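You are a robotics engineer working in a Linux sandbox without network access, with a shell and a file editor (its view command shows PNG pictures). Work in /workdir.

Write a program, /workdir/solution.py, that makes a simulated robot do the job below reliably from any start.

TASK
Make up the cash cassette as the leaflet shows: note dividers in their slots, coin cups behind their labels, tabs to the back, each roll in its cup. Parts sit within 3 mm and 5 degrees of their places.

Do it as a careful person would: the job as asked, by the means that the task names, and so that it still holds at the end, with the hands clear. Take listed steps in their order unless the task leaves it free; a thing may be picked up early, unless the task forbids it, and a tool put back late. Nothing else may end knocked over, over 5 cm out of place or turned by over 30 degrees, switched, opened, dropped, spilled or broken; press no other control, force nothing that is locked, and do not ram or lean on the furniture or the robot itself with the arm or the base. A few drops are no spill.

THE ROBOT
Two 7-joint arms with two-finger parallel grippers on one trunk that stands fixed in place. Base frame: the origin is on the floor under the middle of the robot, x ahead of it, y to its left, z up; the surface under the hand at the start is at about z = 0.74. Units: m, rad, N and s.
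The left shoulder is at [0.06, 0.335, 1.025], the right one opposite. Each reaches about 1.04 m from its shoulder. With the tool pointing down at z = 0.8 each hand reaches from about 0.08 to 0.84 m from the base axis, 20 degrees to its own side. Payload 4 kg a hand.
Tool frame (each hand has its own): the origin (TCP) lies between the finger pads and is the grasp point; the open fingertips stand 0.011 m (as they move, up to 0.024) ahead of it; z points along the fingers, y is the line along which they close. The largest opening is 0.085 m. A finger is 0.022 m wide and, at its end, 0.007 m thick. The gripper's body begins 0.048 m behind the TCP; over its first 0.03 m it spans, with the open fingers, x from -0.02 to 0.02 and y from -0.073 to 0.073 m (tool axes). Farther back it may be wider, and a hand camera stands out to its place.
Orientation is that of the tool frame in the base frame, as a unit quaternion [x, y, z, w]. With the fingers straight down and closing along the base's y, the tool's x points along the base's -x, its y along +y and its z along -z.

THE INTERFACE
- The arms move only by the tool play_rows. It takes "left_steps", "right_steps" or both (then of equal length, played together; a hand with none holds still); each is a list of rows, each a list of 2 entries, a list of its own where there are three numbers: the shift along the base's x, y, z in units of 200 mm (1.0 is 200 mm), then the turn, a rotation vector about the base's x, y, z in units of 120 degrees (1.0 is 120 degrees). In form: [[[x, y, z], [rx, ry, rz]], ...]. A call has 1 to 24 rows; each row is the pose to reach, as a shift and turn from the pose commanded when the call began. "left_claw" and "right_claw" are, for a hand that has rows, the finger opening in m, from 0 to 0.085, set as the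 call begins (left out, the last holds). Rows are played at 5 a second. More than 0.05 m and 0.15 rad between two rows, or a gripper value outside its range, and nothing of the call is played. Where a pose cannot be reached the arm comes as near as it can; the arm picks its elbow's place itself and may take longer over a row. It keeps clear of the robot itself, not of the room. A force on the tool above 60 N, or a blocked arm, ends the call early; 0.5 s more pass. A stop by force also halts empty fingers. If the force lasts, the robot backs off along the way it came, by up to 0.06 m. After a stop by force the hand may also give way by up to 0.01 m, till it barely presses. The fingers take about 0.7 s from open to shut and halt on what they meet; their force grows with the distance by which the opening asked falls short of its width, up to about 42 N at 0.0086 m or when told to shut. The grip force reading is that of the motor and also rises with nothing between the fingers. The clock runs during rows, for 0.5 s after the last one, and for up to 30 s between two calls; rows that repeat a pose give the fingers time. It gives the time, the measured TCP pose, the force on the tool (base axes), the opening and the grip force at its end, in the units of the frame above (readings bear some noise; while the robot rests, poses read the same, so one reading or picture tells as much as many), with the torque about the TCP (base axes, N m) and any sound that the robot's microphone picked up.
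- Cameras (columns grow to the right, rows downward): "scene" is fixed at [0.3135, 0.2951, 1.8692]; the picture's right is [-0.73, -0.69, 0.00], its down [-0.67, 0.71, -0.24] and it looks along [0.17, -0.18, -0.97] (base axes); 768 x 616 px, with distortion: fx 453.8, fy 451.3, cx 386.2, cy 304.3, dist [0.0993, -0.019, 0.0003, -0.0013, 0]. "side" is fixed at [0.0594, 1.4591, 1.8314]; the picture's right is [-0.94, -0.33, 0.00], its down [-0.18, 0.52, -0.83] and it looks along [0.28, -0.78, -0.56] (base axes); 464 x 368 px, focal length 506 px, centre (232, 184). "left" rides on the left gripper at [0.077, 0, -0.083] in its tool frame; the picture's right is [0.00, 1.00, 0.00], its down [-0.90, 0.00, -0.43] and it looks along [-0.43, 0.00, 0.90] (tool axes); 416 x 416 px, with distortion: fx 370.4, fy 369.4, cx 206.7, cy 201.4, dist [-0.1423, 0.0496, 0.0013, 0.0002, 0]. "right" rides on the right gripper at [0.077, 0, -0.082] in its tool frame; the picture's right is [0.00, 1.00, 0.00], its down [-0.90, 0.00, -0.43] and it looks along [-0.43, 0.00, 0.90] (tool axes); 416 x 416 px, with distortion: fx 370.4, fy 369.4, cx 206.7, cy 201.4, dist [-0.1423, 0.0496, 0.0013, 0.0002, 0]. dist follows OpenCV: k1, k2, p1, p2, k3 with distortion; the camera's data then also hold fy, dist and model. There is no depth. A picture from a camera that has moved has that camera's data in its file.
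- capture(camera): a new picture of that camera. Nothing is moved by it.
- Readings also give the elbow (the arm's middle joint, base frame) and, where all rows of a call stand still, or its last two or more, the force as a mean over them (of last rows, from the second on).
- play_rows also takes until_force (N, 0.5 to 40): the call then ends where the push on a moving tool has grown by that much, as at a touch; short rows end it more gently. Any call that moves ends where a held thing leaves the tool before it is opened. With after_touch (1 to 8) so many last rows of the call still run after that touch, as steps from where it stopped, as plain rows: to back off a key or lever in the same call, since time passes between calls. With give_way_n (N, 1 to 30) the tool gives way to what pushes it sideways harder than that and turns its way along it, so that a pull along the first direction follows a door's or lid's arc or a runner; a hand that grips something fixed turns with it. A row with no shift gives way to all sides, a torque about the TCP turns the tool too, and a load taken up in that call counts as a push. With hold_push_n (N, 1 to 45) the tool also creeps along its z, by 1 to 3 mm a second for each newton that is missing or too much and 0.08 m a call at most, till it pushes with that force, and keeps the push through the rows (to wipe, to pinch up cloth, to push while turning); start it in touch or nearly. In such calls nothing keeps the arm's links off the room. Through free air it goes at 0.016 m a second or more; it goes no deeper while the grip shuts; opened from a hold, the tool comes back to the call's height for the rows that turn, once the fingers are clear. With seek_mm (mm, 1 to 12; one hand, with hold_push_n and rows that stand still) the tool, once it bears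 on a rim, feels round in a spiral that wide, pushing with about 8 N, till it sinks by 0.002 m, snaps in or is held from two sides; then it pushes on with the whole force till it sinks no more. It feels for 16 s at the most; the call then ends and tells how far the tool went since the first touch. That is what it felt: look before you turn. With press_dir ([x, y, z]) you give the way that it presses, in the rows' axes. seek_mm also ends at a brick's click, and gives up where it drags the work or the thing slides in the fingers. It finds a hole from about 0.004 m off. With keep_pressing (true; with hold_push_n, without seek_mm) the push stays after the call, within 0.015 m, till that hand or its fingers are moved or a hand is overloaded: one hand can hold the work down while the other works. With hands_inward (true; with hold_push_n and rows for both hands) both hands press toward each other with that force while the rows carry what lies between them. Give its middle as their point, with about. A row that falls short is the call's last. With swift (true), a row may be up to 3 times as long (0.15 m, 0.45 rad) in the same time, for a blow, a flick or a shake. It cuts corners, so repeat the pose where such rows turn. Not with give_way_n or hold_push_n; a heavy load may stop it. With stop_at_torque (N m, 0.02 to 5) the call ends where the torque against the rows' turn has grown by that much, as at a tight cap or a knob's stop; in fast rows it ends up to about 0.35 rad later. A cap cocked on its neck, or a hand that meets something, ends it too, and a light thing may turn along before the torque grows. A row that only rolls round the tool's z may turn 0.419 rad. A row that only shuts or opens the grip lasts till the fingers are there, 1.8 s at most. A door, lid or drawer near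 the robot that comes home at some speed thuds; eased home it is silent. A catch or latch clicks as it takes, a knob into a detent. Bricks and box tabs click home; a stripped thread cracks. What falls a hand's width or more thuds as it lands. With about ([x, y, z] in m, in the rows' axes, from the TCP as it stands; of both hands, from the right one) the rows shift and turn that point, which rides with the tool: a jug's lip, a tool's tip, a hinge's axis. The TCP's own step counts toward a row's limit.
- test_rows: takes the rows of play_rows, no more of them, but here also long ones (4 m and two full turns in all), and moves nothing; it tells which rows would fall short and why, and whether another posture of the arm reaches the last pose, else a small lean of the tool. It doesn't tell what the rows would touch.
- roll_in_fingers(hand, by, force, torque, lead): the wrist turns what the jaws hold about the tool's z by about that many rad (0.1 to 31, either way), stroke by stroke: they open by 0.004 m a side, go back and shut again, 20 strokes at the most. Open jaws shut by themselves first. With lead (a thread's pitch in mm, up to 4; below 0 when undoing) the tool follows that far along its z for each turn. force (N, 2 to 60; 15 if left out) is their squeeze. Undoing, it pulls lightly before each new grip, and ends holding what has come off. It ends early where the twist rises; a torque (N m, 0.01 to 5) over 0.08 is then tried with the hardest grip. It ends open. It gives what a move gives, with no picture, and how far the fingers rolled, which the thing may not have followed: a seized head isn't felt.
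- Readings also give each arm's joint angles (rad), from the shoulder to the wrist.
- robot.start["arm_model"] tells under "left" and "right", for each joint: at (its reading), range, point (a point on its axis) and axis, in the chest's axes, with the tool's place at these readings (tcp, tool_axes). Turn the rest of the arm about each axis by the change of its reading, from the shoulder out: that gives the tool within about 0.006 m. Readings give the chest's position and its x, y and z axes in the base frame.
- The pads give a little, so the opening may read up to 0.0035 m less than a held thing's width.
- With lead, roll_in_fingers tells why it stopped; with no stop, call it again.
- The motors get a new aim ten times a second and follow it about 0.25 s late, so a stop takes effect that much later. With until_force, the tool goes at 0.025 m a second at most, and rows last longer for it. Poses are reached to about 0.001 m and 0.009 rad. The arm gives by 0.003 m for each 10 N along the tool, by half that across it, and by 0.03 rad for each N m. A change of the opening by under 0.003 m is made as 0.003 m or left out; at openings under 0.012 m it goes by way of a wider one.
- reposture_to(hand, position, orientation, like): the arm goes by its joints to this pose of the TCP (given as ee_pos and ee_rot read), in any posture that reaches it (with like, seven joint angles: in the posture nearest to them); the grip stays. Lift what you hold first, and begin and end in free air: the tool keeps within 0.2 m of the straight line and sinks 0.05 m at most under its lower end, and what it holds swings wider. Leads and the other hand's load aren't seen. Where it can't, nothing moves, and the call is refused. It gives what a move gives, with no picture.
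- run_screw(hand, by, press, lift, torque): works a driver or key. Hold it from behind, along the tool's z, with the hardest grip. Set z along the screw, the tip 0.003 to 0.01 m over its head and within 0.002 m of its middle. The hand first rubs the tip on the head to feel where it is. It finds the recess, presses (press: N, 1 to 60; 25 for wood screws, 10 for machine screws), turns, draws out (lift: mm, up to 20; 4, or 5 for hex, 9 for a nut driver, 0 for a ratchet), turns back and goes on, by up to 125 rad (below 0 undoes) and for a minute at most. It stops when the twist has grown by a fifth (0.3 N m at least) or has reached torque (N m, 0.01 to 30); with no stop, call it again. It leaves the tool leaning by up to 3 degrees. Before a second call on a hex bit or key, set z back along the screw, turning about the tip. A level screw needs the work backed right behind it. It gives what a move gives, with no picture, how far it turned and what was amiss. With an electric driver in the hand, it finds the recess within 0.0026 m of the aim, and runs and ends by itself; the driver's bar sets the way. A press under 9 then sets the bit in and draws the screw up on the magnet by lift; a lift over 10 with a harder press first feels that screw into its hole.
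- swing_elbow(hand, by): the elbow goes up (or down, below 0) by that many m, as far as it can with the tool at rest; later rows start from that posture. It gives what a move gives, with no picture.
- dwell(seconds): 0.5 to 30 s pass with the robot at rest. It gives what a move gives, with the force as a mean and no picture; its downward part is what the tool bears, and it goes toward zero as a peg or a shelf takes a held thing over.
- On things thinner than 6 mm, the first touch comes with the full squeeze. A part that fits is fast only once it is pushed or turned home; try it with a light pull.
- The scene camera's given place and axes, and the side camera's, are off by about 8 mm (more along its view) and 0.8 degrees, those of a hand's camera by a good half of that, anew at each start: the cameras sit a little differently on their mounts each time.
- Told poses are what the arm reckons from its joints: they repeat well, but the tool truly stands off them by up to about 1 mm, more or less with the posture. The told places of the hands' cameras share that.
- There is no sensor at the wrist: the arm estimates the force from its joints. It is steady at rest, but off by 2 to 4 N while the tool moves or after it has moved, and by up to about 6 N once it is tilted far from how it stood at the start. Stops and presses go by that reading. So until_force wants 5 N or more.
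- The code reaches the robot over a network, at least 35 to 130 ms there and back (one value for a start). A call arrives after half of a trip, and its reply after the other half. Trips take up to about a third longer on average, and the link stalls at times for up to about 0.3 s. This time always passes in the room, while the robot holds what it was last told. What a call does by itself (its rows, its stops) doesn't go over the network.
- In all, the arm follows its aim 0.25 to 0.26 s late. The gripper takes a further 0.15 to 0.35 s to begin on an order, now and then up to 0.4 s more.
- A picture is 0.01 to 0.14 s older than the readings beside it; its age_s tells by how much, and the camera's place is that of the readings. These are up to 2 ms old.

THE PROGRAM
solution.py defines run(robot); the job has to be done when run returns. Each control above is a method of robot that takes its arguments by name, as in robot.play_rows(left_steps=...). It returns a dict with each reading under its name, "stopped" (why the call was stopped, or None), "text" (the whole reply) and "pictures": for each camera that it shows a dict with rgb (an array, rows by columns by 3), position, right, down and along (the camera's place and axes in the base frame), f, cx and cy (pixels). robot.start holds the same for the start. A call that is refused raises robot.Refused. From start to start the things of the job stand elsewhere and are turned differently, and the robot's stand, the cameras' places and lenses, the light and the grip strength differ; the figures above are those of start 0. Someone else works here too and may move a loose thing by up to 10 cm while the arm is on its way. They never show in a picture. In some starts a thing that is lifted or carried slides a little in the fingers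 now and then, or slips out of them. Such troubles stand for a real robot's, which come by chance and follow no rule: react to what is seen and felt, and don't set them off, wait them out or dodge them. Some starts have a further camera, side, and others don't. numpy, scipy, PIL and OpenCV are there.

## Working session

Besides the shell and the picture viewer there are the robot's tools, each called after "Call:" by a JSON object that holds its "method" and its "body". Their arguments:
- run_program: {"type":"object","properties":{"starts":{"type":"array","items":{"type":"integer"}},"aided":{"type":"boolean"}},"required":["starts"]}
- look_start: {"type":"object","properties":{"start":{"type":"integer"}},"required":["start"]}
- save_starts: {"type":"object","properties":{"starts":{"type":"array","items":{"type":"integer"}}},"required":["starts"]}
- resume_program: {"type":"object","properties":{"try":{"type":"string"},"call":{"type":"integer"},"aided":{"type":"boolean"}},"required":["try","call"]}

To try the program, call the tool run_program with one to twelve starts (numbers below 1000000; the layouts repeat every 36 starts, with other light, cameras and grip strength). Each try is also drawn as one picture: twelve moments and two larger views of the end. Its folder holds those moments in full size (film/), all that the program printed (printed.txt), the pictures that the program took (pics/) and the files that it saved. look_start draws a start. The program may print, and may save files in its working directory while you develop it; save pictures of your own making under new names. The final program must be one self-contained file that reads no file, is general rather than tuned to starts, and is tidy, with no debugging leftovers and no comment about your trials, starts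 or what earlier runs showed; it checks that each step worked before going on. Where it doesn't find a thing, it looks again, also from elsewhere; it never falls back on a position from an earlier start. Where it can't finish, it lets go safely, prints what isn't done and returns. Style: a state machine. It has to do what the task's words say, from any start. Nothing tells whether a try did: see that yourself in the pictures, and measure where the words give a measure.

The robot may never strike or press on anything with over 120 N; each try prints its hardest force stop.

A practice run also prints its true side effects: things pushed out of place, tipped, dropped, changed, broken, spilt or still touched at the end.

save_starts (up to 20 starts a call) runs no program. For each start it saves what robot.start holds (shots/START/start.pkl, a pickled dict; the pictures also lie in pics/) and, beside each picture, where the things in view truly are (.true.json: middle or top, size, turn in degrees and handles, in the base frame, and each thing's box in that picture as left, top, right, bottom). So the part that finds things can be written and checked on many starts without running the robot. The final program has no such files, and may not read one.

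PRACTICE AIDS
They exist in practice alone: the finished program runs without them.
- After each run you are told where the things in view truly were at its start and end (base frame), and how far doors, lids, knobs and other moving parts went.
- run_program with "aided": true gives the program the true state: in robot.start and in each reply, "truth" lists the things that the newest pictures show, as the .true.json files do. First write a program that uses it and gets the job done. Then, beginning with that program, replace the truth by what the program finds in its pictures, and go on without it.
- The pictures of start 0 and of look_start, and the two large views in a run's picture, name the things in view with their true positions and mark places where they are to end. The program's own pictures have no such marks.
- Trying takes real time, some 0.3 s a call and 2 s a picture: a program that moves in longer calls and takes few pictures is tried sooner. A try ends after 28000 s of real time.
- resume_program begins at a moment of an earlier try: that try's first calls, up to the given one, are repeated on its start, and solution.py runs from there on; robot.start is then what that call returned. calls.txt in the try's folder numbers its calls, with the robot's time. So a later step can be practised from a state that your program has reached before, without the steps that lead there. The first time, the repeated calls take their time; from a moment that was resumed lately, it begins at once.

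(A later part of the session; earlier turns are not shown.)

Call:
{"method": "run_program", "body": {"starts": [0,3,5,6,8,11,12,14,16], "aided": true}}

```text
start 0: the program ran to its end; ended at 814 s after 459 calls; force stops 0; side effects: none; picture: runs/009_start0/film.png
truly, at the start (base frame, m): note divider middle [0.723, -0.31, 0.769], turned -127.0 degrees; note divider middle [0.748, -0.33, 0.769], turned -127.0 degrees; note divider middle [0.774, -0.349, 0.769], turned -127.0 degrees; one cent cup middle [0.645, 0.302, 0.767], turned -88.0 degrees; two cent cup middle [0.464, 0.457, 0.767], turned -68.0 degrees; five cent cup middle [0.499, 0.364, 0.767], turned -90.0 degrees; ten cent cup middle [0.46, 0.239, 0.767], turned -95.0 degrees; twenty cent cup middle [0.721, 0.374, 0.767], turned -87.0 degrees; fifty cent cup middle [0.633, 0.485, 0.767], turned -95.0 degrees; one euro cup middle [0.485, 0.302, 0.767], turned -89.0 degrees; two euro cup middle [0.65, 0.231, 0.767], turned -97.0 degrees; one cent roll middle [0.461, -0.36, 0.758], turned -97.0 degrees; two cent roll middle [0.566, -0.422, 0.76], turned -97.0 degrees; five cent roll middle [0.585, -0.274, 0.761], turned -97.0 degrees; ten cent roll middle [0.467, -0.309, 0.76], turned -97.0 degrees; twenty cent roll middle [0.572, -0.373, 0.761], turned -97.0 degrees
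truly, at the end (base frame, m): note divider middle [0.646, -0.087, 0.771], turned -180.0 degrees; note divider middle [0.647, 0.001, 0.771], turned -180.0 degrees; note divider middle [0.646, 0.088, 0.771], turned 180.0 degrees; one cent cup middle [0.508, 0.154, 0.774], turned -90.0 degrees; two cent cup middle [0.508, 0.111, 0.774], turned -90.0 degrees; five cent cup middle [0.509, 0.066, 0.774], turned -90.0 degrees; ten cent cup middle [0.508, 0.022, 0.774], turned -90.0 degrees; twenty cent cup middle [0.509, -0.021, 0.774], turned -90.0 degrees; fifty cent cup middle [0.509, -0.066, 0.774], turned -90.0 degrees; one euro cup middle [0.508, -0.11, 0.774], turned -90.0 degrees; two euro cup middle [0.508, -0.154, 0.774], turned -90.0 degrees; one cent roll middle [0.552, -0.063, 0.785], turned 0.0 degrees; two cent roll middle [0.53, -0.427, 0.76], turned 174.0 degrees; five cent roll middle [0.502, 0.062, 0.788], turned 1.0 degrees; ten cent roll middle [0.488, -0.315, 0.763], turned -50.0 degrees; twenty cent roll middle [0.543, -0.27, 0.761], turned 173.0 degrees
Not done: 1 ct roll, 2 ct roll, 5 ct roll, 10 ct roll, 20 ct roll, 1 euro roll, 2 euro roll
t814 tries {'1 ct roll': 9, '2 ct roll': 9, '5 ct roll': 9, '10 ct roll': 9, '20 ct roll': 9, '1 euro roll': 9, '2 euro roll': 9}

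start 3: the program ran to its end; ended at 566 s after 279 calls; force stops 0; side effects: none; picture: runs/009_start3/film.png
truly, at the start (base frame, m): note divider middle [0.745, -0.33, 0.769], turned -104.0 degrees; note divider middle [0.776, -0.338, 0.769], turned -104.0 degrees; note divider middle [0.807, -0.346, 0.769], turned -104.0 degrees; one cent cup middle [0.686, 0.249, 0.767], turned -87.0 degrees; two cent cup middle [0.543, 0.429, 0.767], turned -116.0 degrees; five cent cup middle [0.505, 0.338, 0.767], turned -86.0 degrees; ten cent cup middle [0.544, 0.189, 0.767], turned -89.0 degrees; twenty cent cup middle [0.686, 0.325, 0.767], turned -84.0 degrees; fifty cent cup middle [0.695, 0.398, 0.767], turned -103.0 degrees; one euro cup middle [0.512, 0.256, 0.767], turned -80.0 degrees; two euro cup middle [0.677, 0.182, 0.767], turned -85.0 degrees; one cent roll middle [0.52, -0.419, 0.758], turned -97.0 degrees; two cent roll middle [0.626, -0.48, 0.76], turned -97.0 degrees; five cent roll middle [0.643, -0.331, 0.761], turned -97.0 degrees; ten cent roll middle [0.526, -0.368, 0.76], turned -97.0 degrees; twenty cent roll middle [0.632, -0.431, 0.761], turned -97.0 degrees
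truly, at the end (base frame, m): note divider middle [0.697, -0.138, 0.771], turned 180.0 degrees; note divider middle [0.697, -0.05, 0.771], turned -180.0 degrees; note divider middle [0.697, 0.038, 0.771], turned -180.0 degrees; one cent cup middle [0.558, 0.104, 0.774], turned -90.0 degrees; two cent cup middle [0.558, 0.06, 0.774], turned -90.0 degrees; five cent cup middle [0.558, 0.016, 0.774], turned -90.0 degrees; ten cent cup middle [0.558, -0.028, 0.774], turned -90.0 degrees; twenty cent cup middle [0.559, -0.072, 0.774], turned -90.0 degrees; fifty cent cup middle [0.669, 0.241, 0.767], turned -79.0 degrees; one euro cup middle [0.559, -0.16, 0.774], turned -90.0 degrees; two euro cup middle [0.615, 0.044, 0.828], turned -120.0 degrees; one cent roll middle [0.52, -0.419, 0.758], turned -97.0 degrees; two cent roll middle [0.626, -0.48, 0.76], turned -97.0 degrees; five cent roll middle [0.643, -0.331, 0.761], turned -97.0 degrees; ten cent roll middle [0.526, -0.368, 0.76], turned -97.0 degrees; twenty cent roll middle [0.632, -0.431, 0.761], turned -97.0 degrees
Not done: 50 ct cup, 2 euro cup, 1 ct roll, 2 ct roll, 5 ct roll, 10 ct roll, 20 ct roll, 50 ct roll, 1 euro roll, 2 euro roll
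t566 tries {'left note divider': 2, '50 ct cup': 9, '2 euro cup': 9}

start 5: the program ran to its end; ended at 783 s after 420 calls; force stops 0; side effects: none; picture: runs/009_start5/film.png
truly, at the start (base frame, m): note divider middle [0.665, -0.324, 0.769], turned -77.0 degrees; note divider middle [0.696, -0.316, 0.769], turned -77.0 degrees; note divider middle [0.727, -0.309, 0.769], turned -77.0 degrees; one cent cup middle [0.619, 0.308, 0.767], turned -90.0 degrees; two cent cup middle [0.411, 0.488, 0.767], turned -54.0 degrees; five cent cup middle [0.425, 0.379, 0.767], turned -91.0 degrees; ten cent cup middle [0.43, 0.233, 0.767], turned -99.0 degrees; twenty cent cup middle [0.589, 0.374, 0.767], turned -92.0 degrees; fifty cent cup middle [0.687, 0.444, 0.767], turned -89.0 degrees; one euro cup middle [0.431, 0.315, 0.767], turned -87.0 degrees; two euro cup middle [0.638, 0.224, 0.767], turned -88.0 degrees; one cent roll middle [0.419, -0.354, 0.758], turned -85.0 degrees; two cent roll middle [0.535, -0.393, 0.76], turned -85.0 degrees; five cent roll middle [0.522, -0.244, 0.761], turned -85.0 degrees; ten cent roll middle [0.415, -0.303, 0.76], turned -85.0 degrees; twenty cent roll middle [0.531, -0.344, 0.761], turned -85.0 degrees
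truly, at the end (base frame, m): note divider middle [0.596, -0.087, 0.771], turned 180.0 degrees; note divider middle [0.596, 0.001, 0.771], turned 180.0 degrees; note divider middle [0.596, 0.089, 0.771], turned 180.0 degrees; one cent cup middle [0.459, 0.156, 0.774], turned -90.0 degrees; two cent cup middle [0.458, 0.112, 0.774], turned -90.0 degrees; five cent cup middle [0.458, 0.068, 0.774], turned -90.0 degrees; ten cent cup middle [0.458, 0.023, 0.774], turned -90.0 degrees; twenty cent cup middle [0.458, -0.02, 0.774], turned -90.0 degrees; fifty cent cup middle [0.458, -0.064, 0.774], turned -90.0 degrees; one euro cup middle [0.458, -0.109, 0.774], turned -90.0 degrees; two euro cup middle [0.458, -0.153, 0.774], turned -90.0 degrees; one cent roll middle [0.442, -0.351, 0.761], turned -40.0 degrees; two cent roll middle [0.449, 0.207, 0.77], turned 3.0 degrees; five cent roll middle [0.452, 0.104, 0.788], turned 1.0 degrees; ten cent roll middle [0.453, 0.021, 0.787], turned -59.0 degrees; twenty cent roll middle [0.453, -0.223, 0.761], turned 1.0 degrees
Not done: 1 ct roll, 2 ct roll, 5 ct roll, 10 ct roll, 20 ct roll, 50 ct roll, 1 euro roll, 2 euro roll
t783 tries {'1 ct roll': 9, '2 ct roll': 9, '5 ct roll': 9, '10 ct roll': 9, '20 ct roll': 9, '50 ct roll': 3, '1 euro roll': 9, '2 euro roll': 9}

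start 6: the program ran to its end; ended at 188 s after 85 calls; force stops 0; side effects: none; picture: runs/009_start6/film.png
truly, at the start (base frame, m): note divider middle [0.689, -0.262, 0.769], turned -75.0 degrees; note divider middle [0.72, -0.253, 0.769], turned -75.0 degrees; note divider middle [0.751, -0.245, 0.769], turned -75.0 degrees; one cent cup middle [0.657, 0.345, 0.767], turned -91.0 degrees; two cent cup middle [0.458, 0.526, 0.767], turned -90.0 degrees; five cent cup middle [0.491, 0.441, 0.767], turned -90.0 degrees; ten cent cup middle [0.469, 0.271, 0.767], turned -93.0 degrees; twenty cent cup middle [0.675, 0.41, 0.767], turned -85.0 degrees; fifty cent cup middle [0.713, 0.471, 0.767], turned -88.0 degrees; one euro cup middle [0.472, 0.343, 0.767], turned -88.0 degrees; two euro cup middle [0.615, 0.282, 0.767], turned -94.0 degrees; one cent roll middle [0.465, -0.287, 0.758], turned -91.0 degrees; two cent roll middle [0.577, -0.337, 0.76], turned -91.0 degrees; five cent roll middle [0.578, -0.187, 0.761], turned -91.0 degrees; ten cent roll middle [0.466, -0.236, 0.76], turned -91.0 degrees; twenty cent roll middle [0.577, -0.287, 0.761], turned -91.0 degrees
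truly, at the end (base frame, m): note divider middle [0.639, -0.241, 0.757], turned -90.0 degrees; note divider middle [0.644, -0.236, 0.757], turned -90.0 degrees; note divider middle [0.647, -0.239, 0.757], turned -89.0 degrees; one cent cup middle [0.657, 0.345, 0.767], turned -91.0 degrees; two cent cup middle [0.458, 0.526, 0.767], turned -90.0 degrees; five cent cup middle [0.491, 0.441, 0.767], turned -90.0 degrees; ten cent cup middle [0.469, 0.271, 0.767], turned -93.0 degrees; twenty cent cup middle [0.675, 0.41, 0.767], turned -85.0 degrees; fifty cent cup middle [0.713, 0.471, 0.767], turned -88.0 degrees; one euro cup middle [0.472, 0.343, 0.767], turned -88.0 degrees; two euro cup middle [0.615, 0.282, 0.767], turned -94.0 degrees; one cent roll middle [0.465, -0.287, 0.758], turned -91.0 degrees; two cent roll middle [0.577, -0.337, 0.76], turned -91.0 degrees; five cent roll middle [0.578, -0.187, 0.761], turned -91.0 degrees; ten cent roll middle [0.466, -0.236, 0.76], turned -91.0 degrees; twenty cent roll middle [0.577, -0.287, 0.761], turned -91.0 degrees
Not done: right note divider, middle note divider, left note divider, 1 ct cup, 2 ct cup, 5 ct cup, 10 ct cup, 20 ct cup, 50 ct cup, 1 euro cup, 2 euro cup, 1 ct roll, 2 ct roll, 5 ct roll, 10 ct roll, 20 ct roll, 50 ct roll, 1 euro roll, 2 euro roll
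t188 tries {'right note divider': 9, 'middle note divider': 9, 'left note divider': 9}

start 8: the program ran to its end; ended at 181 s after 89 calls; force stops 0; side effects: none; picture: runs/009_start8/film.png
truly, at the start (base frame, m): note divider middle [0.663, -0.287, 0.769], turned -103.0 degrees; note divider middle [0.694, -0.294, 0.769], turned -103.0 degrees; note divider middle [0.725, -0.301, 0.769], turned -103.0 degrees; one cent cup middle [0.574, 0.357, 0.767], turned -82.0 degrees; two cent cup middle [0.436, 0.523, 0.767], turned -83.0 degrees; five cent cup middle [0.424, 0.432, 0.767], turned -94.0 degrees; ten cent cup middle [0.419, 0.284, 0.767], turned -91.0 degrees; twenty cent cup middle [0.575, 0.426, 0.767], turned -88.0 degrees; fifty cent cup middle [0.642, 0.514, 0.767], turned -76.0 degrees; one euro cup middle [0.41, 0.362, 0.767], turned -98.0 degrees; two euro cup middle [0.601, 0.282, 0.767], turned -90.0 degrees; one cent roll middle [0.417, -0.294, 0.758], turned -94.0 degrees; two cent roll middle [0.525, -0.35, 0.76], turned -94.0 degrees; five cent roll middle [0.536, -0.201, 0.761], turned -94.0 degrees; ten cent roll middle [0.421, -0.242, 0.76], turned -94.0 degrees; twenty cent roll middle [0.529, -0.301, 0.761], turned -94.0 degrees
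truly, at the end (base frame, m): note divider middle [0.575, -0.286, 0.762], turned -95.0 degrees; note divider middle [0.636, -0.265, 0.769], turned -95.0 degrees; note divider middle [0.611, -0.278, 0.792], turned -118.0 degrees; one cent cup middle [0.574, 0.357, 0.767], turned -82.0 degrees; two cent cup middle [0.436, 0.523, 0.767], turned -83.0 degrees; five cent cup middle [0.424, 0.432, 0.767], turned -94.0 degrees; ten cent cup middle [0.419, 0.284, 0.767], turned -91.0 degrees; twenty cent cup middle [0.575, 0.426, 0.767], turned -88.0 degrees; fifty cent cup middle [0.642, 0.514, 0.767], turned -76.0 degrees; one euro cup middle [0.41, 0.362, 0.767], turned -98.0 degrees; two euro cup middle [0.601, 0.282, 0.767], turned -90.0 degrees; one cent roll middle [0.413, -0.292, 0.758], turned -95.0 degrees; two cent roll middle [0.52, -0.35, 0.76], turned -95.0 degrees; five cent roll middle [0.533, -0.202, 0.761], turned -95.0 degrees; ten cent roll middle [0.417, -0.241, 0.76], turned -95.0 degrees; twenty cent roll middle [0.524, -0.301, 0.761], turned -95.0 degrees
Not done: right note divider, middle note divider, left note divider, 1 ct cup, 2 ct cup, 5 ct cup, 10 ct cup, 20 ct cup, 50 ct cup, 1 euro cup, 2 euro cup, 1 ct roll, 2 ct roll, 5 ct roll, 10 ct roll, 20 ct roll, 50 ct roll, 1 euro roll, 2 euro roll
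t181 tries {'right note divider': 9, 'middle note divider': 9, 'left note divider': 9}

start 11: the program ran to its end; ended at 202 s after 93 calls; force stops 0; side effects: none; picture: runs/009_start11/film.png
truly, at the start (base frame, m): note divider middle [0.729, -0.389, 0.769], turned -88.0 degrees; note divider middle [0.761, -0.388, 0.769], turned -88.0 degrees; note divider middle [0.793, -0.387, 0.769], turned -88.0 degrees; one cent cup middle [0.707, 0.257, 0.767], turned -90.0 degrees; two cent cup middle [0.543, 0.443, 0.767], turned -95.0 degrees; five cent cup middle [0.546, 0.33, 0.767], turned -82.0 degrees; ten cent cup middle [0.515, 0.19, 0.767], turned -93.0 degrees; twenty cent cup middle [0.713, 0.323, 0.767], turned -86.0 degrees; fifty cent cup middle [0.741, 0.413, 0.767], turned -121.0 degrees; one euro cup middle [0.557, 0.264, 0.767], turned -91.0 degrees; two euro cup middle [0.742, 0.188, 0.767], turned -102.0 degrees; one cent roll middle [0.51, -0.4, 0.758], turned -89.0 degrees; two cent roll middle [0.623, -0.445, 0.76], turned -89.0 degrees; five cent roll middle [0.62, -0.296, 0.761], turned -89.0 degrees; ten cent roll middle [0.509, -0.348, 0.76], turned -89.0 degrees; twenty cent roll middle [0.622, -0.396, 0.761], turned -89.0 degrees
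truly, at the end (base frame, m): note divider middle [0.689, -0.174, 0.763], turned -158.0 degrees; note divider middle [0.709, -0.261, 0.764], turned -38.0 degrees; note divider middle [0.722, -0.391, 0.758], turned -84.0 degrees; one cent cup middle [0.707, 0.257, 0.767], turned -90.0 degrees; two cent cup middle [0.543, 0.443, 0.767], turned -95.0 degrees; five cent cup middle [0.546, 0.33, 0.767], turned -82.0 degrees; ten cent cup middle [0.515, 0.19, 0.767], turned -93.0 degrees; twenty cent cup middle [0.713, 0.323, 0.767], turned -86.0 degrees; fifty cent cup middle [0.741, 0.413, 0.767], turned -121.0 degrees; one euro cup middle [0.557, 0.264, 0.767], turned -91.0 degrees; two euro cup middle [0.742, 0.188, 0.767], turned -102.0 degrees; one cent roll middle [0.51, -0.4, 0.758], turned -89.0 degrees; two cent roll middle [0.623, -0.445, 0.76], turned -89.0 degrees; five cent roll middle [0.62, -0.296, 0.761], turned -89.0 degrees; ten cent roll middle [0.509, -0.348, 0.76], turned -89.0 degrees; twenty cent roll middle [0.622, -0.396, 0.761], turned -89.0 degrees
Not done: right note divider, middle note divider, left note divider, 1 ct cup, 2 ct cup, 5 ct cup, 10 ct cup, 20 ct cup, 50 ct cup, 1 euro cup, 2 euro cup, 1 ct roll, 2 ct roll, 5 ct roll, 10 ct roll, 20 ct roll, 50 ct roll, 1 euro roll, 2 euro roll
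t202 tries {'right note divider': 9, 'middle note divider': 9, 'left note divider': 9}

start 12: the program ran to its end; ended at 431 s after 219 calls; force stops 0; side effects: none; picture: runs/009_start12/film.png
truly, at the start (base frame, m): note divider middle [0.765, -0.223, 0.769], turned -97.0 degrees; note divider middle [0.796, -0.227, 0.769], turned -97.0 degrees; note divider middle [0.828, -0.231, 0.769], turned -97.0 degrees; one cent cup middle [0.652, 0.4, 0.767], turned -99.0 degrees; two cent cup middle [0.486, 0.588, 0.767], turned -120.0 degrees; five cent cup middle [0.512, 0.472, 0.767], turned -99.0 degrees; ten cent cup middle [0.493, 0.337, 0.767], turned -81.0 degrees; twenty cent cup middle [0.71, 0.475, 0.767], turned -83.0 degrees; fifty cent cup middle [0.646, 0.575, 0.767], turned -109.0 degrees; one euro cup middle [0.485, 0.402, 0.767], turned -89.0 degrees; two euro cup middle [0.665, 0.333, 0.767], turned -94.0 degrees; one cent roll middle [0.462, -0.292, 0.758], turned -86.0 degrees; two cent roll middle [0.578, -0.332, 0.76], turned -86.0 degrees; five cent roll middle [0.566, -0.183, 0.761], turned -86.0 degrees; ten cent roll middle [0.458, -0.241, 0.76], turned -86.0 degrees; twenty cent roll middle [0.574, -0.282, 0.761], turned -86.0 degrees
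truly, at the end (base frame, m): note divider middle [0.646, 0.012, 0.771], turned -180.0 degrees; note divider middle [0.646, 0.1, 0.771], turned -180.0 degrees; note divider middle [0.646, 0.188, 0.771], turned -180.0 degrees; one cent cup middle [0.507, 0.254, 0.774], turned -90.0 degrees; two cent cup middle [0.507, 0.21, 0.774], turned -90.0 degrees; five cent cup middle [0.522, 0.296, 0.76], turned 103.0 degrees; ten cent cup middle [0.49, 0.351, 0.767], turned -75.0 degrees; twenty cent cup middle [0.623, 0.219, 0.797], turned -83.0 degrees; fifty cent cup middle [0.672, 0.627, 0.76], turned 61.0 degrees; one euro cup middle [0.485, 0.404, 0.767], turned -87.0 degrees; two euro cup middle [0.665, 0.333, 0.767], turned -94.0 degrees; one cent roll middle [0.462, -0.292, 0.758], turned -86.0 degrees; two cent roll middle [0.578, -0.332, 0.76], turned -86.0 degrees; five cent roll middle [0.566, -0.183, 0.761], turned -86.0 degrees; ten cent roll middle [0.458, -0.241, 0.76], turned -86.0 degrees; twenty cent roll middle [0.574, -0.282, 0.761], turned -86.0 degrees
7, in candidates
    outline = view.project(carry(pose, np.vstack([corners(solid) for solid in other.boxes])))
                           ~~~~~^^^^^^^^^^^^^^^^^^^^^^^^^^^^^^^^^^^^^^^^^^^^^^^^^^^^^^^^^^^^
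  File "solution.py", line 47, in carry
    return np.asarray(points) @ pose[:3, :3].T + pose[:3, 3]
                                ~~~~^^^^^^^^
TypeError: 'NoneType' object is not subscriptable

t431 tries {'middle note divider': 2, '5 ct cup': 9, '10 ct cup': 3, '20 ct cup': 9, '50 ct cup': 9}

start 14: the program ran to its end; ended at 837 s after 439 calls; force stops 0; side effects: none; picture: runs/009_start14/film.png
truly, at the start (base frame, m): note divider middle [0.696, -0.326, 0.769], turned -59.0 degrees; note divider middle [0.724, -0.31, 0.769], turned -59.0 degrees; note divider middle [0.751, -0.294, 0.769], turned -59.0 degrees; one cent cup middle [0.588, 0.298, 0.767], turned -90.0 degrees; two cent cup middle [0.412, 0.461, 0.767], turned -73.0 degrees; five cent cup middle [0.438, 0.374, 0.767], turned -86.0 degrees; ten cent cup middle [0.419, 0.235, 0.767], turned -88.0 degrees; twenty cent cup middle [0.615, 0.374, 0.767], turned -82.0 degrees; fifty cent cup middle [0.602, 0.478, 0.767], turned 63.0 degrees; one euro cup middle [0.421, 0.311, 0.767], turned -89.0 degrees; two euro cup middle [0.57, 0.223, 0.767], turned -90.0 degrees; one cent roll middle [0.415, -0.354, 0.758], turned -90.0 degrees; two cent roll middle [0.527, -0.401, 0.76], turned -90.0 degrees; five cent roll middle [0.526, -0.252, 0.761], turned -90.0 degrees; ten cent roll middle [0.415, -0.302, 0.76], turned -90.0 degrees; twenty cent roll middle [0.527, -0.352, 0.761], turned -90.0 degrees
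truly, at the end (base frame, m): note divider middle [0.596, -0.088, 0.771], turned 0.0 degrees; note divider middle [0.596, 0.0, 0.771], turned 0.0 degrees; note divider middle [0.596, 0.088, 0.771], turned 0.0 degrees; one cent cup middle [0.458, 0.154, 0.774], turned -90.0 degrees; two cent cup middle [0.458, 0.11, 0.774], turned -90.0 degrees; five cent cup middle [0.458, 0.066, 0.774], turned -90.0 degrees; ten cent cup middle [0.457, 0.022, 0.774], turned -90.0 degrees; twenty cent cup middle [0.458, -0.022, 0.774], turned -90.0 degrees; fifty cent cup middle [0.458, -0.066, 0.774], turned -90.0 degrees; one euro cup middle [0.458, -0.11, 0.774], turned -90.0 degrees; two euro cup middle [0.458, -0.154, 0.774], turned -90.0 degrees; one cent roll middle [0.458, 0.153, 0.759], turned -90.0 degrees; two cent roll middle [0.501, -0.403, 0.762], turned -35.0 degrees; five cent roll middle [0.466, -0.235, 0.761], turned 168.0 degrees; ten cent roll middle [0.435, -0.214, 0.766], turned 122.0 degrees; twenty cent roll middle [0.456, -0.342, 0.761], turned -16.0 degrees
Not done: 2 ct roll, 5 ct roll, 10 ct roll, 20 ct roll, 50 ct roll, 2 euro roll
t837 tries {'2 ct roll': 9, '5 ct roll': 9, '10 ct roll': 9, '20 ct roll': 9, '50 ct roll': 9, '2 euro roll': 9}

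start 16: the program ran to its end; ended at 182 s after 85 calls; force stops 0; side effects: none; picture: runs/009_start16/film.png
truly, at the start (base frame, m): note divider middle [0.71, -0.29, 0.769], turned -113.0 degrees; note divider middle [0.74, -0.303, 0.769], turned -113.0 degrees; note divider middle [0.769, -0.316, 0.769], turned -113.0 degrees; one cent cup middle [0.621, 0.299, 0.767], turned -81.0 degrees; two cent cup middle [0.463, 0.455, 0.767], turned -67.0 degrees; five cent cup middle [0.479, 0.374, 0.767], turned -88.0 degrees; ten cent cup middle [0.475, 0.238, 0.767], turned -94.0 degrees; twenty cent cup middle [0.718, 0.371, 0.767], turned -91.0 degrees; fifty cent cup middle [0.675, 0.463, 0.767], turned 91.0 degrees; one euro cup middle [0.485, 0.302, 0.767], turned -89.0 degrees; two euro cup middle [0.63, 0.232, 0.767], turned -93.0 degrees; one cent roll middle [0.473, -0.349, 0.758], turned -93.0 degrees; two cent roll middle [0.583, -0.403, 0.76], turned -93.0 degrees; five cent roll middle [0.59, -0.254, 0.761], turned -93.0 degrees; ten cent roll middle [0.476, -0.298, 0.76], turned -93.0 degrees; twenty cent roll middle [0.585, -0.354, 0.761], turned -93.0 degrees
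truly, at the end (base frame, m): note divider middle [0.638, -0.202, 0.775], turned -147.0 degrees; note divider middle [0.654, -0.302, 0.76], turned -107.0 degrees; note divider middle [0.642, 0.023, 0.776], turned -166.0 degrees; one cent cup middle [0.621, 0.299, 0.767], turned -81.0 degrees; two cent cup middle [0.463, 0.455, 0.767], turned -67.0 degrees; five cent cup middle [0.479, 0.374, 0.767], turned -88.0 degrees; ten cent cup middle [0.475, 0.238, 0.767], turned -94.0 degrees; twenty cent cup middle [0.718, 0.371, 0.767], turned -91.0 degrees; fifty cent cup middle [0.675, 0.463, 0.767], turned 91.0 degrees; one euro cup middle [0.485, 0.302, 0.767], turned -89.0 degrees; two euro cup middle [0.63, 0.232, 0.767], turned -93.0 degrees; one cent roll middle [0.473, -0.349, 0.758], turned -93.0 degrees; two cent roll middle [0.583, -0.403, 0.76], turned -93.0 degrees; five cent roll middle [0.59, -0.254, 0.761], turned -93.0 degrees; ten cent roll middle [0.476, -0.298, 0.76], turned -93.0 degrees; twenty cent roll middle [0.585, -0.354, 0.761], turned -93.0 degrees
Not done: right note divider, middle note divider, left note divider, 1 ct cup, 2 ct cup, 5 ct cup, 10 ct cup, 20 ct cup, 50 ct cup, 1 euro cup, 2 euro cup, 1 ct roll, 2 ct roll, 5 ct roll, 10 ct roll, 20 ct roll, 50 ct roll, 1 euro roll, 2 euro roll
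t182 tries {'right note divider': 9, 'middle note divider': 9, 'left note divider': 9}
```

```bash
cd /workdir && wc -l src/* && ls dev && cat dev/build.sh && cat src/10_geometry* src/20_shapes*
```

```text
  126 src/10_geometry.py
  134 src/20_shapes.py
  298 src/30_vision.py
  154 src/40_arm.py
  141 src/50_things.py
  153 src/60_scene.py
  157 src/70_planning.py
  308 src/80_job.py
 1471 total
ba.py
base.py
build.sh
cal.pkl
cal.py
cal2.pkl
col.py
det.py
drop.py
ed.py
geo.py
geo2.py
hook.py
lay.pkl
lay.py
lg
lib.py
mont.py
orth2.py
ortho.py
reg.py
rv.py
sim.py
t.py
t2.py
tri.py
#!/bin/bash
cd /workdir; cat src/[0-9]*.py > solution.py
if [ "$1" != final ]; then python3 - "$1" <<'PY'
import sys
h=open('/workdir/dev/hook.py').read()
open('/workdir/solution.py','a').write(h.replace('#EXTRA',open(sys.argv[1]).read() if sys.argv[1] else ''))
PY
fi
python3 -c "import runpy; runpy.run_path('/workdir/solution.py')" && wc -l solution.py
import itertools
from dataclasses import dataclass
from enum import Enum, auto
from functools import cached_property

import cv2
import numpy as np
from scipy.optimize import least_squares, linear_sum_assignment
from scipy.spatial.transform import Rotation

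MM = 0.001
DEG = np.pi / 180
TABLE = 0.74
UP = np.array([0.0, 0.0, 1.0])


# ---------------------------------------------------------------- poses (4 x 4 matrices)

def frame(position=(0, 0, 0), axes=np.eye(3)):
    pose = np.eye(4)
    pose[:3, :3], pose[:3, 3] = axes, position
    return pose


def shift(x=0.0, y=0.0, z=0.0):
    return frame((x, y, z))


def turn(x=0.0, y=0.0, z=0.0):
    return frame(axes=Rotation.from_rotvec((x, y, z)).as_matrix())


def twist(six):
    """The pose made of a shift and a rotation vector."""
    return shift(*six[:3]) @ turn(*six[3:])


def untwist(pose):
    return np.r_[pose[:3, 3], Rotation.from_matrix(pose[:3, :3]).as_rotvec()]


def inverse(pose):
    return np.linalg.inv(pose)


def carry(pose, points):
    return np.asarray(points) @ pose[:3, :3].T + pose[:3, 3]


def heading(pose):
    return np.arctan2(pose[1, 0], pose[0, 0])


def wrap(angle, period=2 * np.pi):
    return (angle + period / 2) % period - period / 2


def unit(vectors):
    return vectors / np.maximum(np.linalg.norm(vectors, axis=-1, keepdims=True), 1e-12)


def apart(a, b):
    """Distance and angle between two poses."""
    six = untwist(inverse(a) @ b)
    return np.linalg.norm(six[:3]), np.linalg.norm(six[3:])


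def near(a, b, distance, angle):
    return np.all(np.less(apart(a, b), (distance, angle)))


def box(x0, x1, y0, y1, z0, z1):
    """A box, given in mm, as its low and its high corner in m."""
    return np.sort(np.array([[x0, y0, z0], [x1, y1, z1]]) * MM, axis=0)


def corners(solid):
    return np.array(list(itertools.product(*solid.T)))


def inside(points, boxes, margin=0.0):
    points = np.asarray(points)[:, None]
    return ((points > boxes[:, 0] - margin) & (points < boxes[:, 1] + margin)).all(2).any(1)


def hidden(points, eye, boxes, margin=0.0):
    """Which of the points have one of the boxes between them and the eye."""
    way = eye - points
    way = np.where(np.abs(way) < 1e-9, 1e-9, way)[:, None]
    low = (boxes[:, 0] - margin - points[:, None]) / way
    high = (boxes[:, 1] + margin - points[:, None]) / way
    enter = np.maximum(np.minimum(low, high).max(2), 0)
    leave = np.minimum(np.maximum(low, high).min(2), 1)
    return (enter < leave).any(1)


def raised(pose, height):
    return shift(z=height) @ pose


def lean(pose):
    """The rotation vector by which the pose's z leans from the upright."""
    return unit(np.cross(UP, pose[:3, 2])) * np.arccos(np.clip(pose[2, 2], -1, 1))


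def levelled(pose):
    return frame(pose[:3, 3]) @ turn(*-lean(pose)) @ frame(axes=pose[:3, :3])


class Bulk:
    """Sets of boxes, each set at its pose."""

    def __init__(self, parts):
        self.middles = np.vstack([carry(pose, boxes.mean(1)) for boxes, pose in parts])
        self.halves = np.vstack([np.ptp(boxes, axis=1) / 2 for boxes, _ in parts])
        self.axes = np.vstack([np.tile(pose[:3, :3].T, (len(boxes), 1, 1)) for boxes, pose in parts])

    def room(self, boxes, pose, sweep=np.zeros(3), enough=10 * MM):
        """The least gap to the boxes as they move from the pose by the sweep; below 0 they collide."""
        axes, halves = pose[:3, :3].T, np.ptp(boxes, axis=1) / 2
        between = self.middles[:, None] - carry(pose, boxes.mean(1)) - sweep / 2
        crossed = np.cross(self.axes[:, :, None], axes).reshape(-1, 9, 3)
        normals = np.concatenate([self.axes, np.broadcast_to(axes, self.axes.shape), unit(crossed + 1e-9)], 1)
        reach = (np.abs(normals @ self.axes.transpose(0, 2, 1)) @ self.halves[:, :, None]
                 + np.abs(normals @ axes.T) @ halves.T + np.abs(normals @ sweep)[:, :, None] / 2)
        return min((np.abs(normals @ between.transpose(0, 2, 1)) - reach).max(1).min(), enough)


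# ---------------------------------------------------------------- the shapes of the things

@dataclass
class Edges:
    """Points on edges, the way each edge runs and, where known, the way to its brighter side."""
    points: np.ndarray
    along: np.ndarray
    brighter: np.ndarray

    def __getitem__(self, keep):
        return Edges(self.points[keep], self.along[keep], self.brighter[keep])


def dotted(start, end, spacing, trim=1.5 * MM):
    length = np.linalg.norm(end - start)
    trim = min(trim, length / 4)
    count = max(int(np.ceil((length - 2 * trim) / spacing)), min(int(length / MM), 4))
    at = trim + (np.arange(count) + 0.5) / count * (length - 2 * trim)
    return start + np.outer(at / length, end - start)


def lattice(solid, counts):
    axes = [np.linspace(low, high, count + 2)[1:-1] for low, high, count in zip(*solid, counts)]
    return np.array(list(itertools.product(*axes)))


class Solid:
    """A thing made of boxes, with bright rectangles printed on its top faces."""

    def __init__(self, boxes, prints=(), spacing=4 * MM, trim=1.5 * MM, lying_edges_only=False):
        self.boxes = np.array(boxes)
        self.bounds = np.array([self.boxes[:, 0].min(0), self.boxes[:, 1].max(0)])
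        rows = []
        for solid in self.boxes:
            for start, end, first, second in self._box_edges(solid):
                if lying_edges_only and not second[2]:
                    continue
                for point in dotted(start, end, spacing, trim):
                    beside = [point + (first - second) * 2e-4, point + (second - first) * 2e-4]
                    if not inside(beside, self.boxes).any():
                        rows.append((point, unit(end - start), first, second, np.zeros(3)))
        for patch in prints:
            for start, end, first, second in self._box_edges(patch):
                if second[2] > 0:
                    rows += [(point, unit(end - start), UP, UP, -first)
                             for point in dotted(start, end, spacing)]
        self.points, self.along, self.first, self.second, self.ink = np.swapaxes(rows, 0, 1)
        self.core = lattice(self.bounds, (7, 3, 1))
        self.core[:, 2] = np.median(self.boxes[:, :, 2].mean(1))

    @staticmethod
    def _box_edges(solid):
        for (a, b), i, j in itertools.product(((0, 1), (0, 2), (1, 2)), (0, 1), (0, 1)):
            ends = solid.copy()
            ends[:, a], ends[:, b] = solid[i, a], solid[j, b]
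            yield ends[0], ends[1], np.eye(3)[a] * (2 * i - 1), np.eye(3)[b] * (2 * j - 1)

    def edges(self, eye, up):
        """The edges that show from the eye; of two faces, the one turned upward is the brighter."""
        sight = unit(eye - self.points)
        first, second = (self.first * sight).sum(1), (self.second * sight).sum(1)
        crease = (np.minimum(first, second) > 0.02) & ~self.ink.any(1)
        lit = (self.first - self.second) @ up
        toward = (self.first - self.second) * np.sign(lit)[:, None]
        shows = (np.maximum(first, second) > 0) & ~(crease & (np.abs(lit) < 0.3))
        shows &= ~hidden(self.points + (self.first + self.second) * 1e-4, eye, self.boxes)
        return Edges(self.points, self.along, np.where(crease[:, None], toward, self.ink))[shows]


INSET=2.3
class Cylinder:
    """A roll, lying along its own x."""

    def __init__(self, diameter, length):
        self.radius, self.length = diameter * MM / 2, length * MM
        self.bounds = np.outer([-1, 1], [self.length / 2, self.radius, self.radius])
        self.boxes = self.bounds[None]
        self.core = lattice(self.bounds * [1.15, 1, 1], (7, 3, 1))

    @staticmethod
    def _spokes(angles):
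        return np.c_[np.zeros(len(angles)), np.cos(angles), np.sin(angles)]

    def edges(self, eye, up):
        """Its outline from the eye, and that of the coin that shows in the wrapper's end."""
        axis = np.array([1.0, 0.0, 0.0])
        end = axis * self.length / 2
        facing = np.arctan2(eye[2], eye[1])
        half = np.arccos(min(self.radius / np.hypot(eye[1], eye[2]), 1))
        points, along = [], []
        for side in (-1, 1):
            flank = self.radius * self._spokes([facing + side * half])[0]
            points.append(dotted(flank - end, flank + end, 3 * MM))
            along.append(np.tile(axis, (len(points[-1]), 1)))
            middle = facing + np.pi * (side * eye[0] > self.length / 2)
            spokes = self._spokes(middle + np.arcsin(np.linspace(-0.8, 0.8, 11)))
            points.append(side * end + spokes * (self.radius - 0.6 * MM))
            along.append(np.cross(axis, spokes))
            if unit(eye - side * end)[0] * side > 0.2:
                spokes = self._spokes(np.arange(16) * np.pi / 8)
                points.append(side * end + spokes * (self.radius - INSET * MM))
                along.append(np.cross(axis, spokes))
        points = np.vstack(points)
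        return Edges(points, np.vstack(along), np.zeros_like(points))


# The cassette's x runs from its middle to its back, its y to its left; z = 0 is the table.
BAY_SIDES = (3.5 - np.arange(8)) * 44
SLOT_SIDES = (88, 0, -88)
BAY_MIDDLE, SLOT_MIDDLE = -71, 67.15
FLOOR, RIB, LEDGE, WALL = 7, 21.4, 22.7, 34.2
LABELS = [box(-147, -130.8, y - 19.15, y + 19.15, LEDGE, LEDGE) for y in BAY_SIDES]
COMB = [(-177.5, -91.75), (-84.25, -3.75), (3.75, 84.25), (91.75, 177.5)]
BAY_FLOORS = [box(-126.8, -15.3, y - 20.4, y + 20.4, FLOOR + 0.5, FLOOR + 0.5) for y in BAY_SIDES]
CASSETTE = Solid(
    [box(-149, -128.7, -180, 180, 0, LEDGE), box(-128.7, 145.3, -177.5, 177.5, 0, FLOOR),
     box(-128.7, 148.7, -180, -177.5, 3, WALL), box(-128.7, 148.7, 177.5, 180, 3, WALL),
     box(-13.6, -10.9, -177.5, 177.5, FLOOR, WALL), box(145.3, 148.7, -177.5, 177.5, 0, WALL)]
    + [box(x0, x1, y0, y1, FLOOR, WALL) for x0, x1 in ((-10.9, -5.9), (139.7, 145.3)) for y0, y1 in COMB]
    + [box(-128.7, -13.6, y - 0.65, y + 0.65, FLOOR, RIB) for y in BAY_SIDES[1:] + 22],
    prints=LABELS + BAY_FLOORS, spacing=5 * MM, lying_edges_only=True)

# A cup's x points to its tab.
RIM, TAB = 30, 54
CUP = Solid([box(-55, 55, -20, -17.1, 1.8, RIM), box(-55, 55, 17.1, 20, 1.8, RIM),
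             box(-55, -52.2, -17.1, 17.1, 0, RIM), box(52.3, 55, -17.1, 17.1, 0, TAB),
             box(-52.2, 52.3, -17.1, 17.1, 0, 3)], spacing=3 * MM)
DIVIDER = Solid([box(-77.4, 77.4, -1.45, 1.45, -24, 24)], spacing=3 * MM, trim=4 * MM)
RACK = Solid([box(-50, 50, y0, y1, 0, 18.4) for y0, y1 in ((-48, -34), (-30, -2), (2, 30), (34, 48))])
RACK_SLOTS = [shift(0, y * MM, 29 * MM) for y in (-32, 0, 32)]
ROLLS = [Cylinder(*size) for size in ((16.7, 84), (19.2, 84), (21.7, 84), (20.2, 77.7),
                                      (22.7, 86.1), (24.7, 95.7), (23.7, 58.8), (26.2, 55.5))]
```

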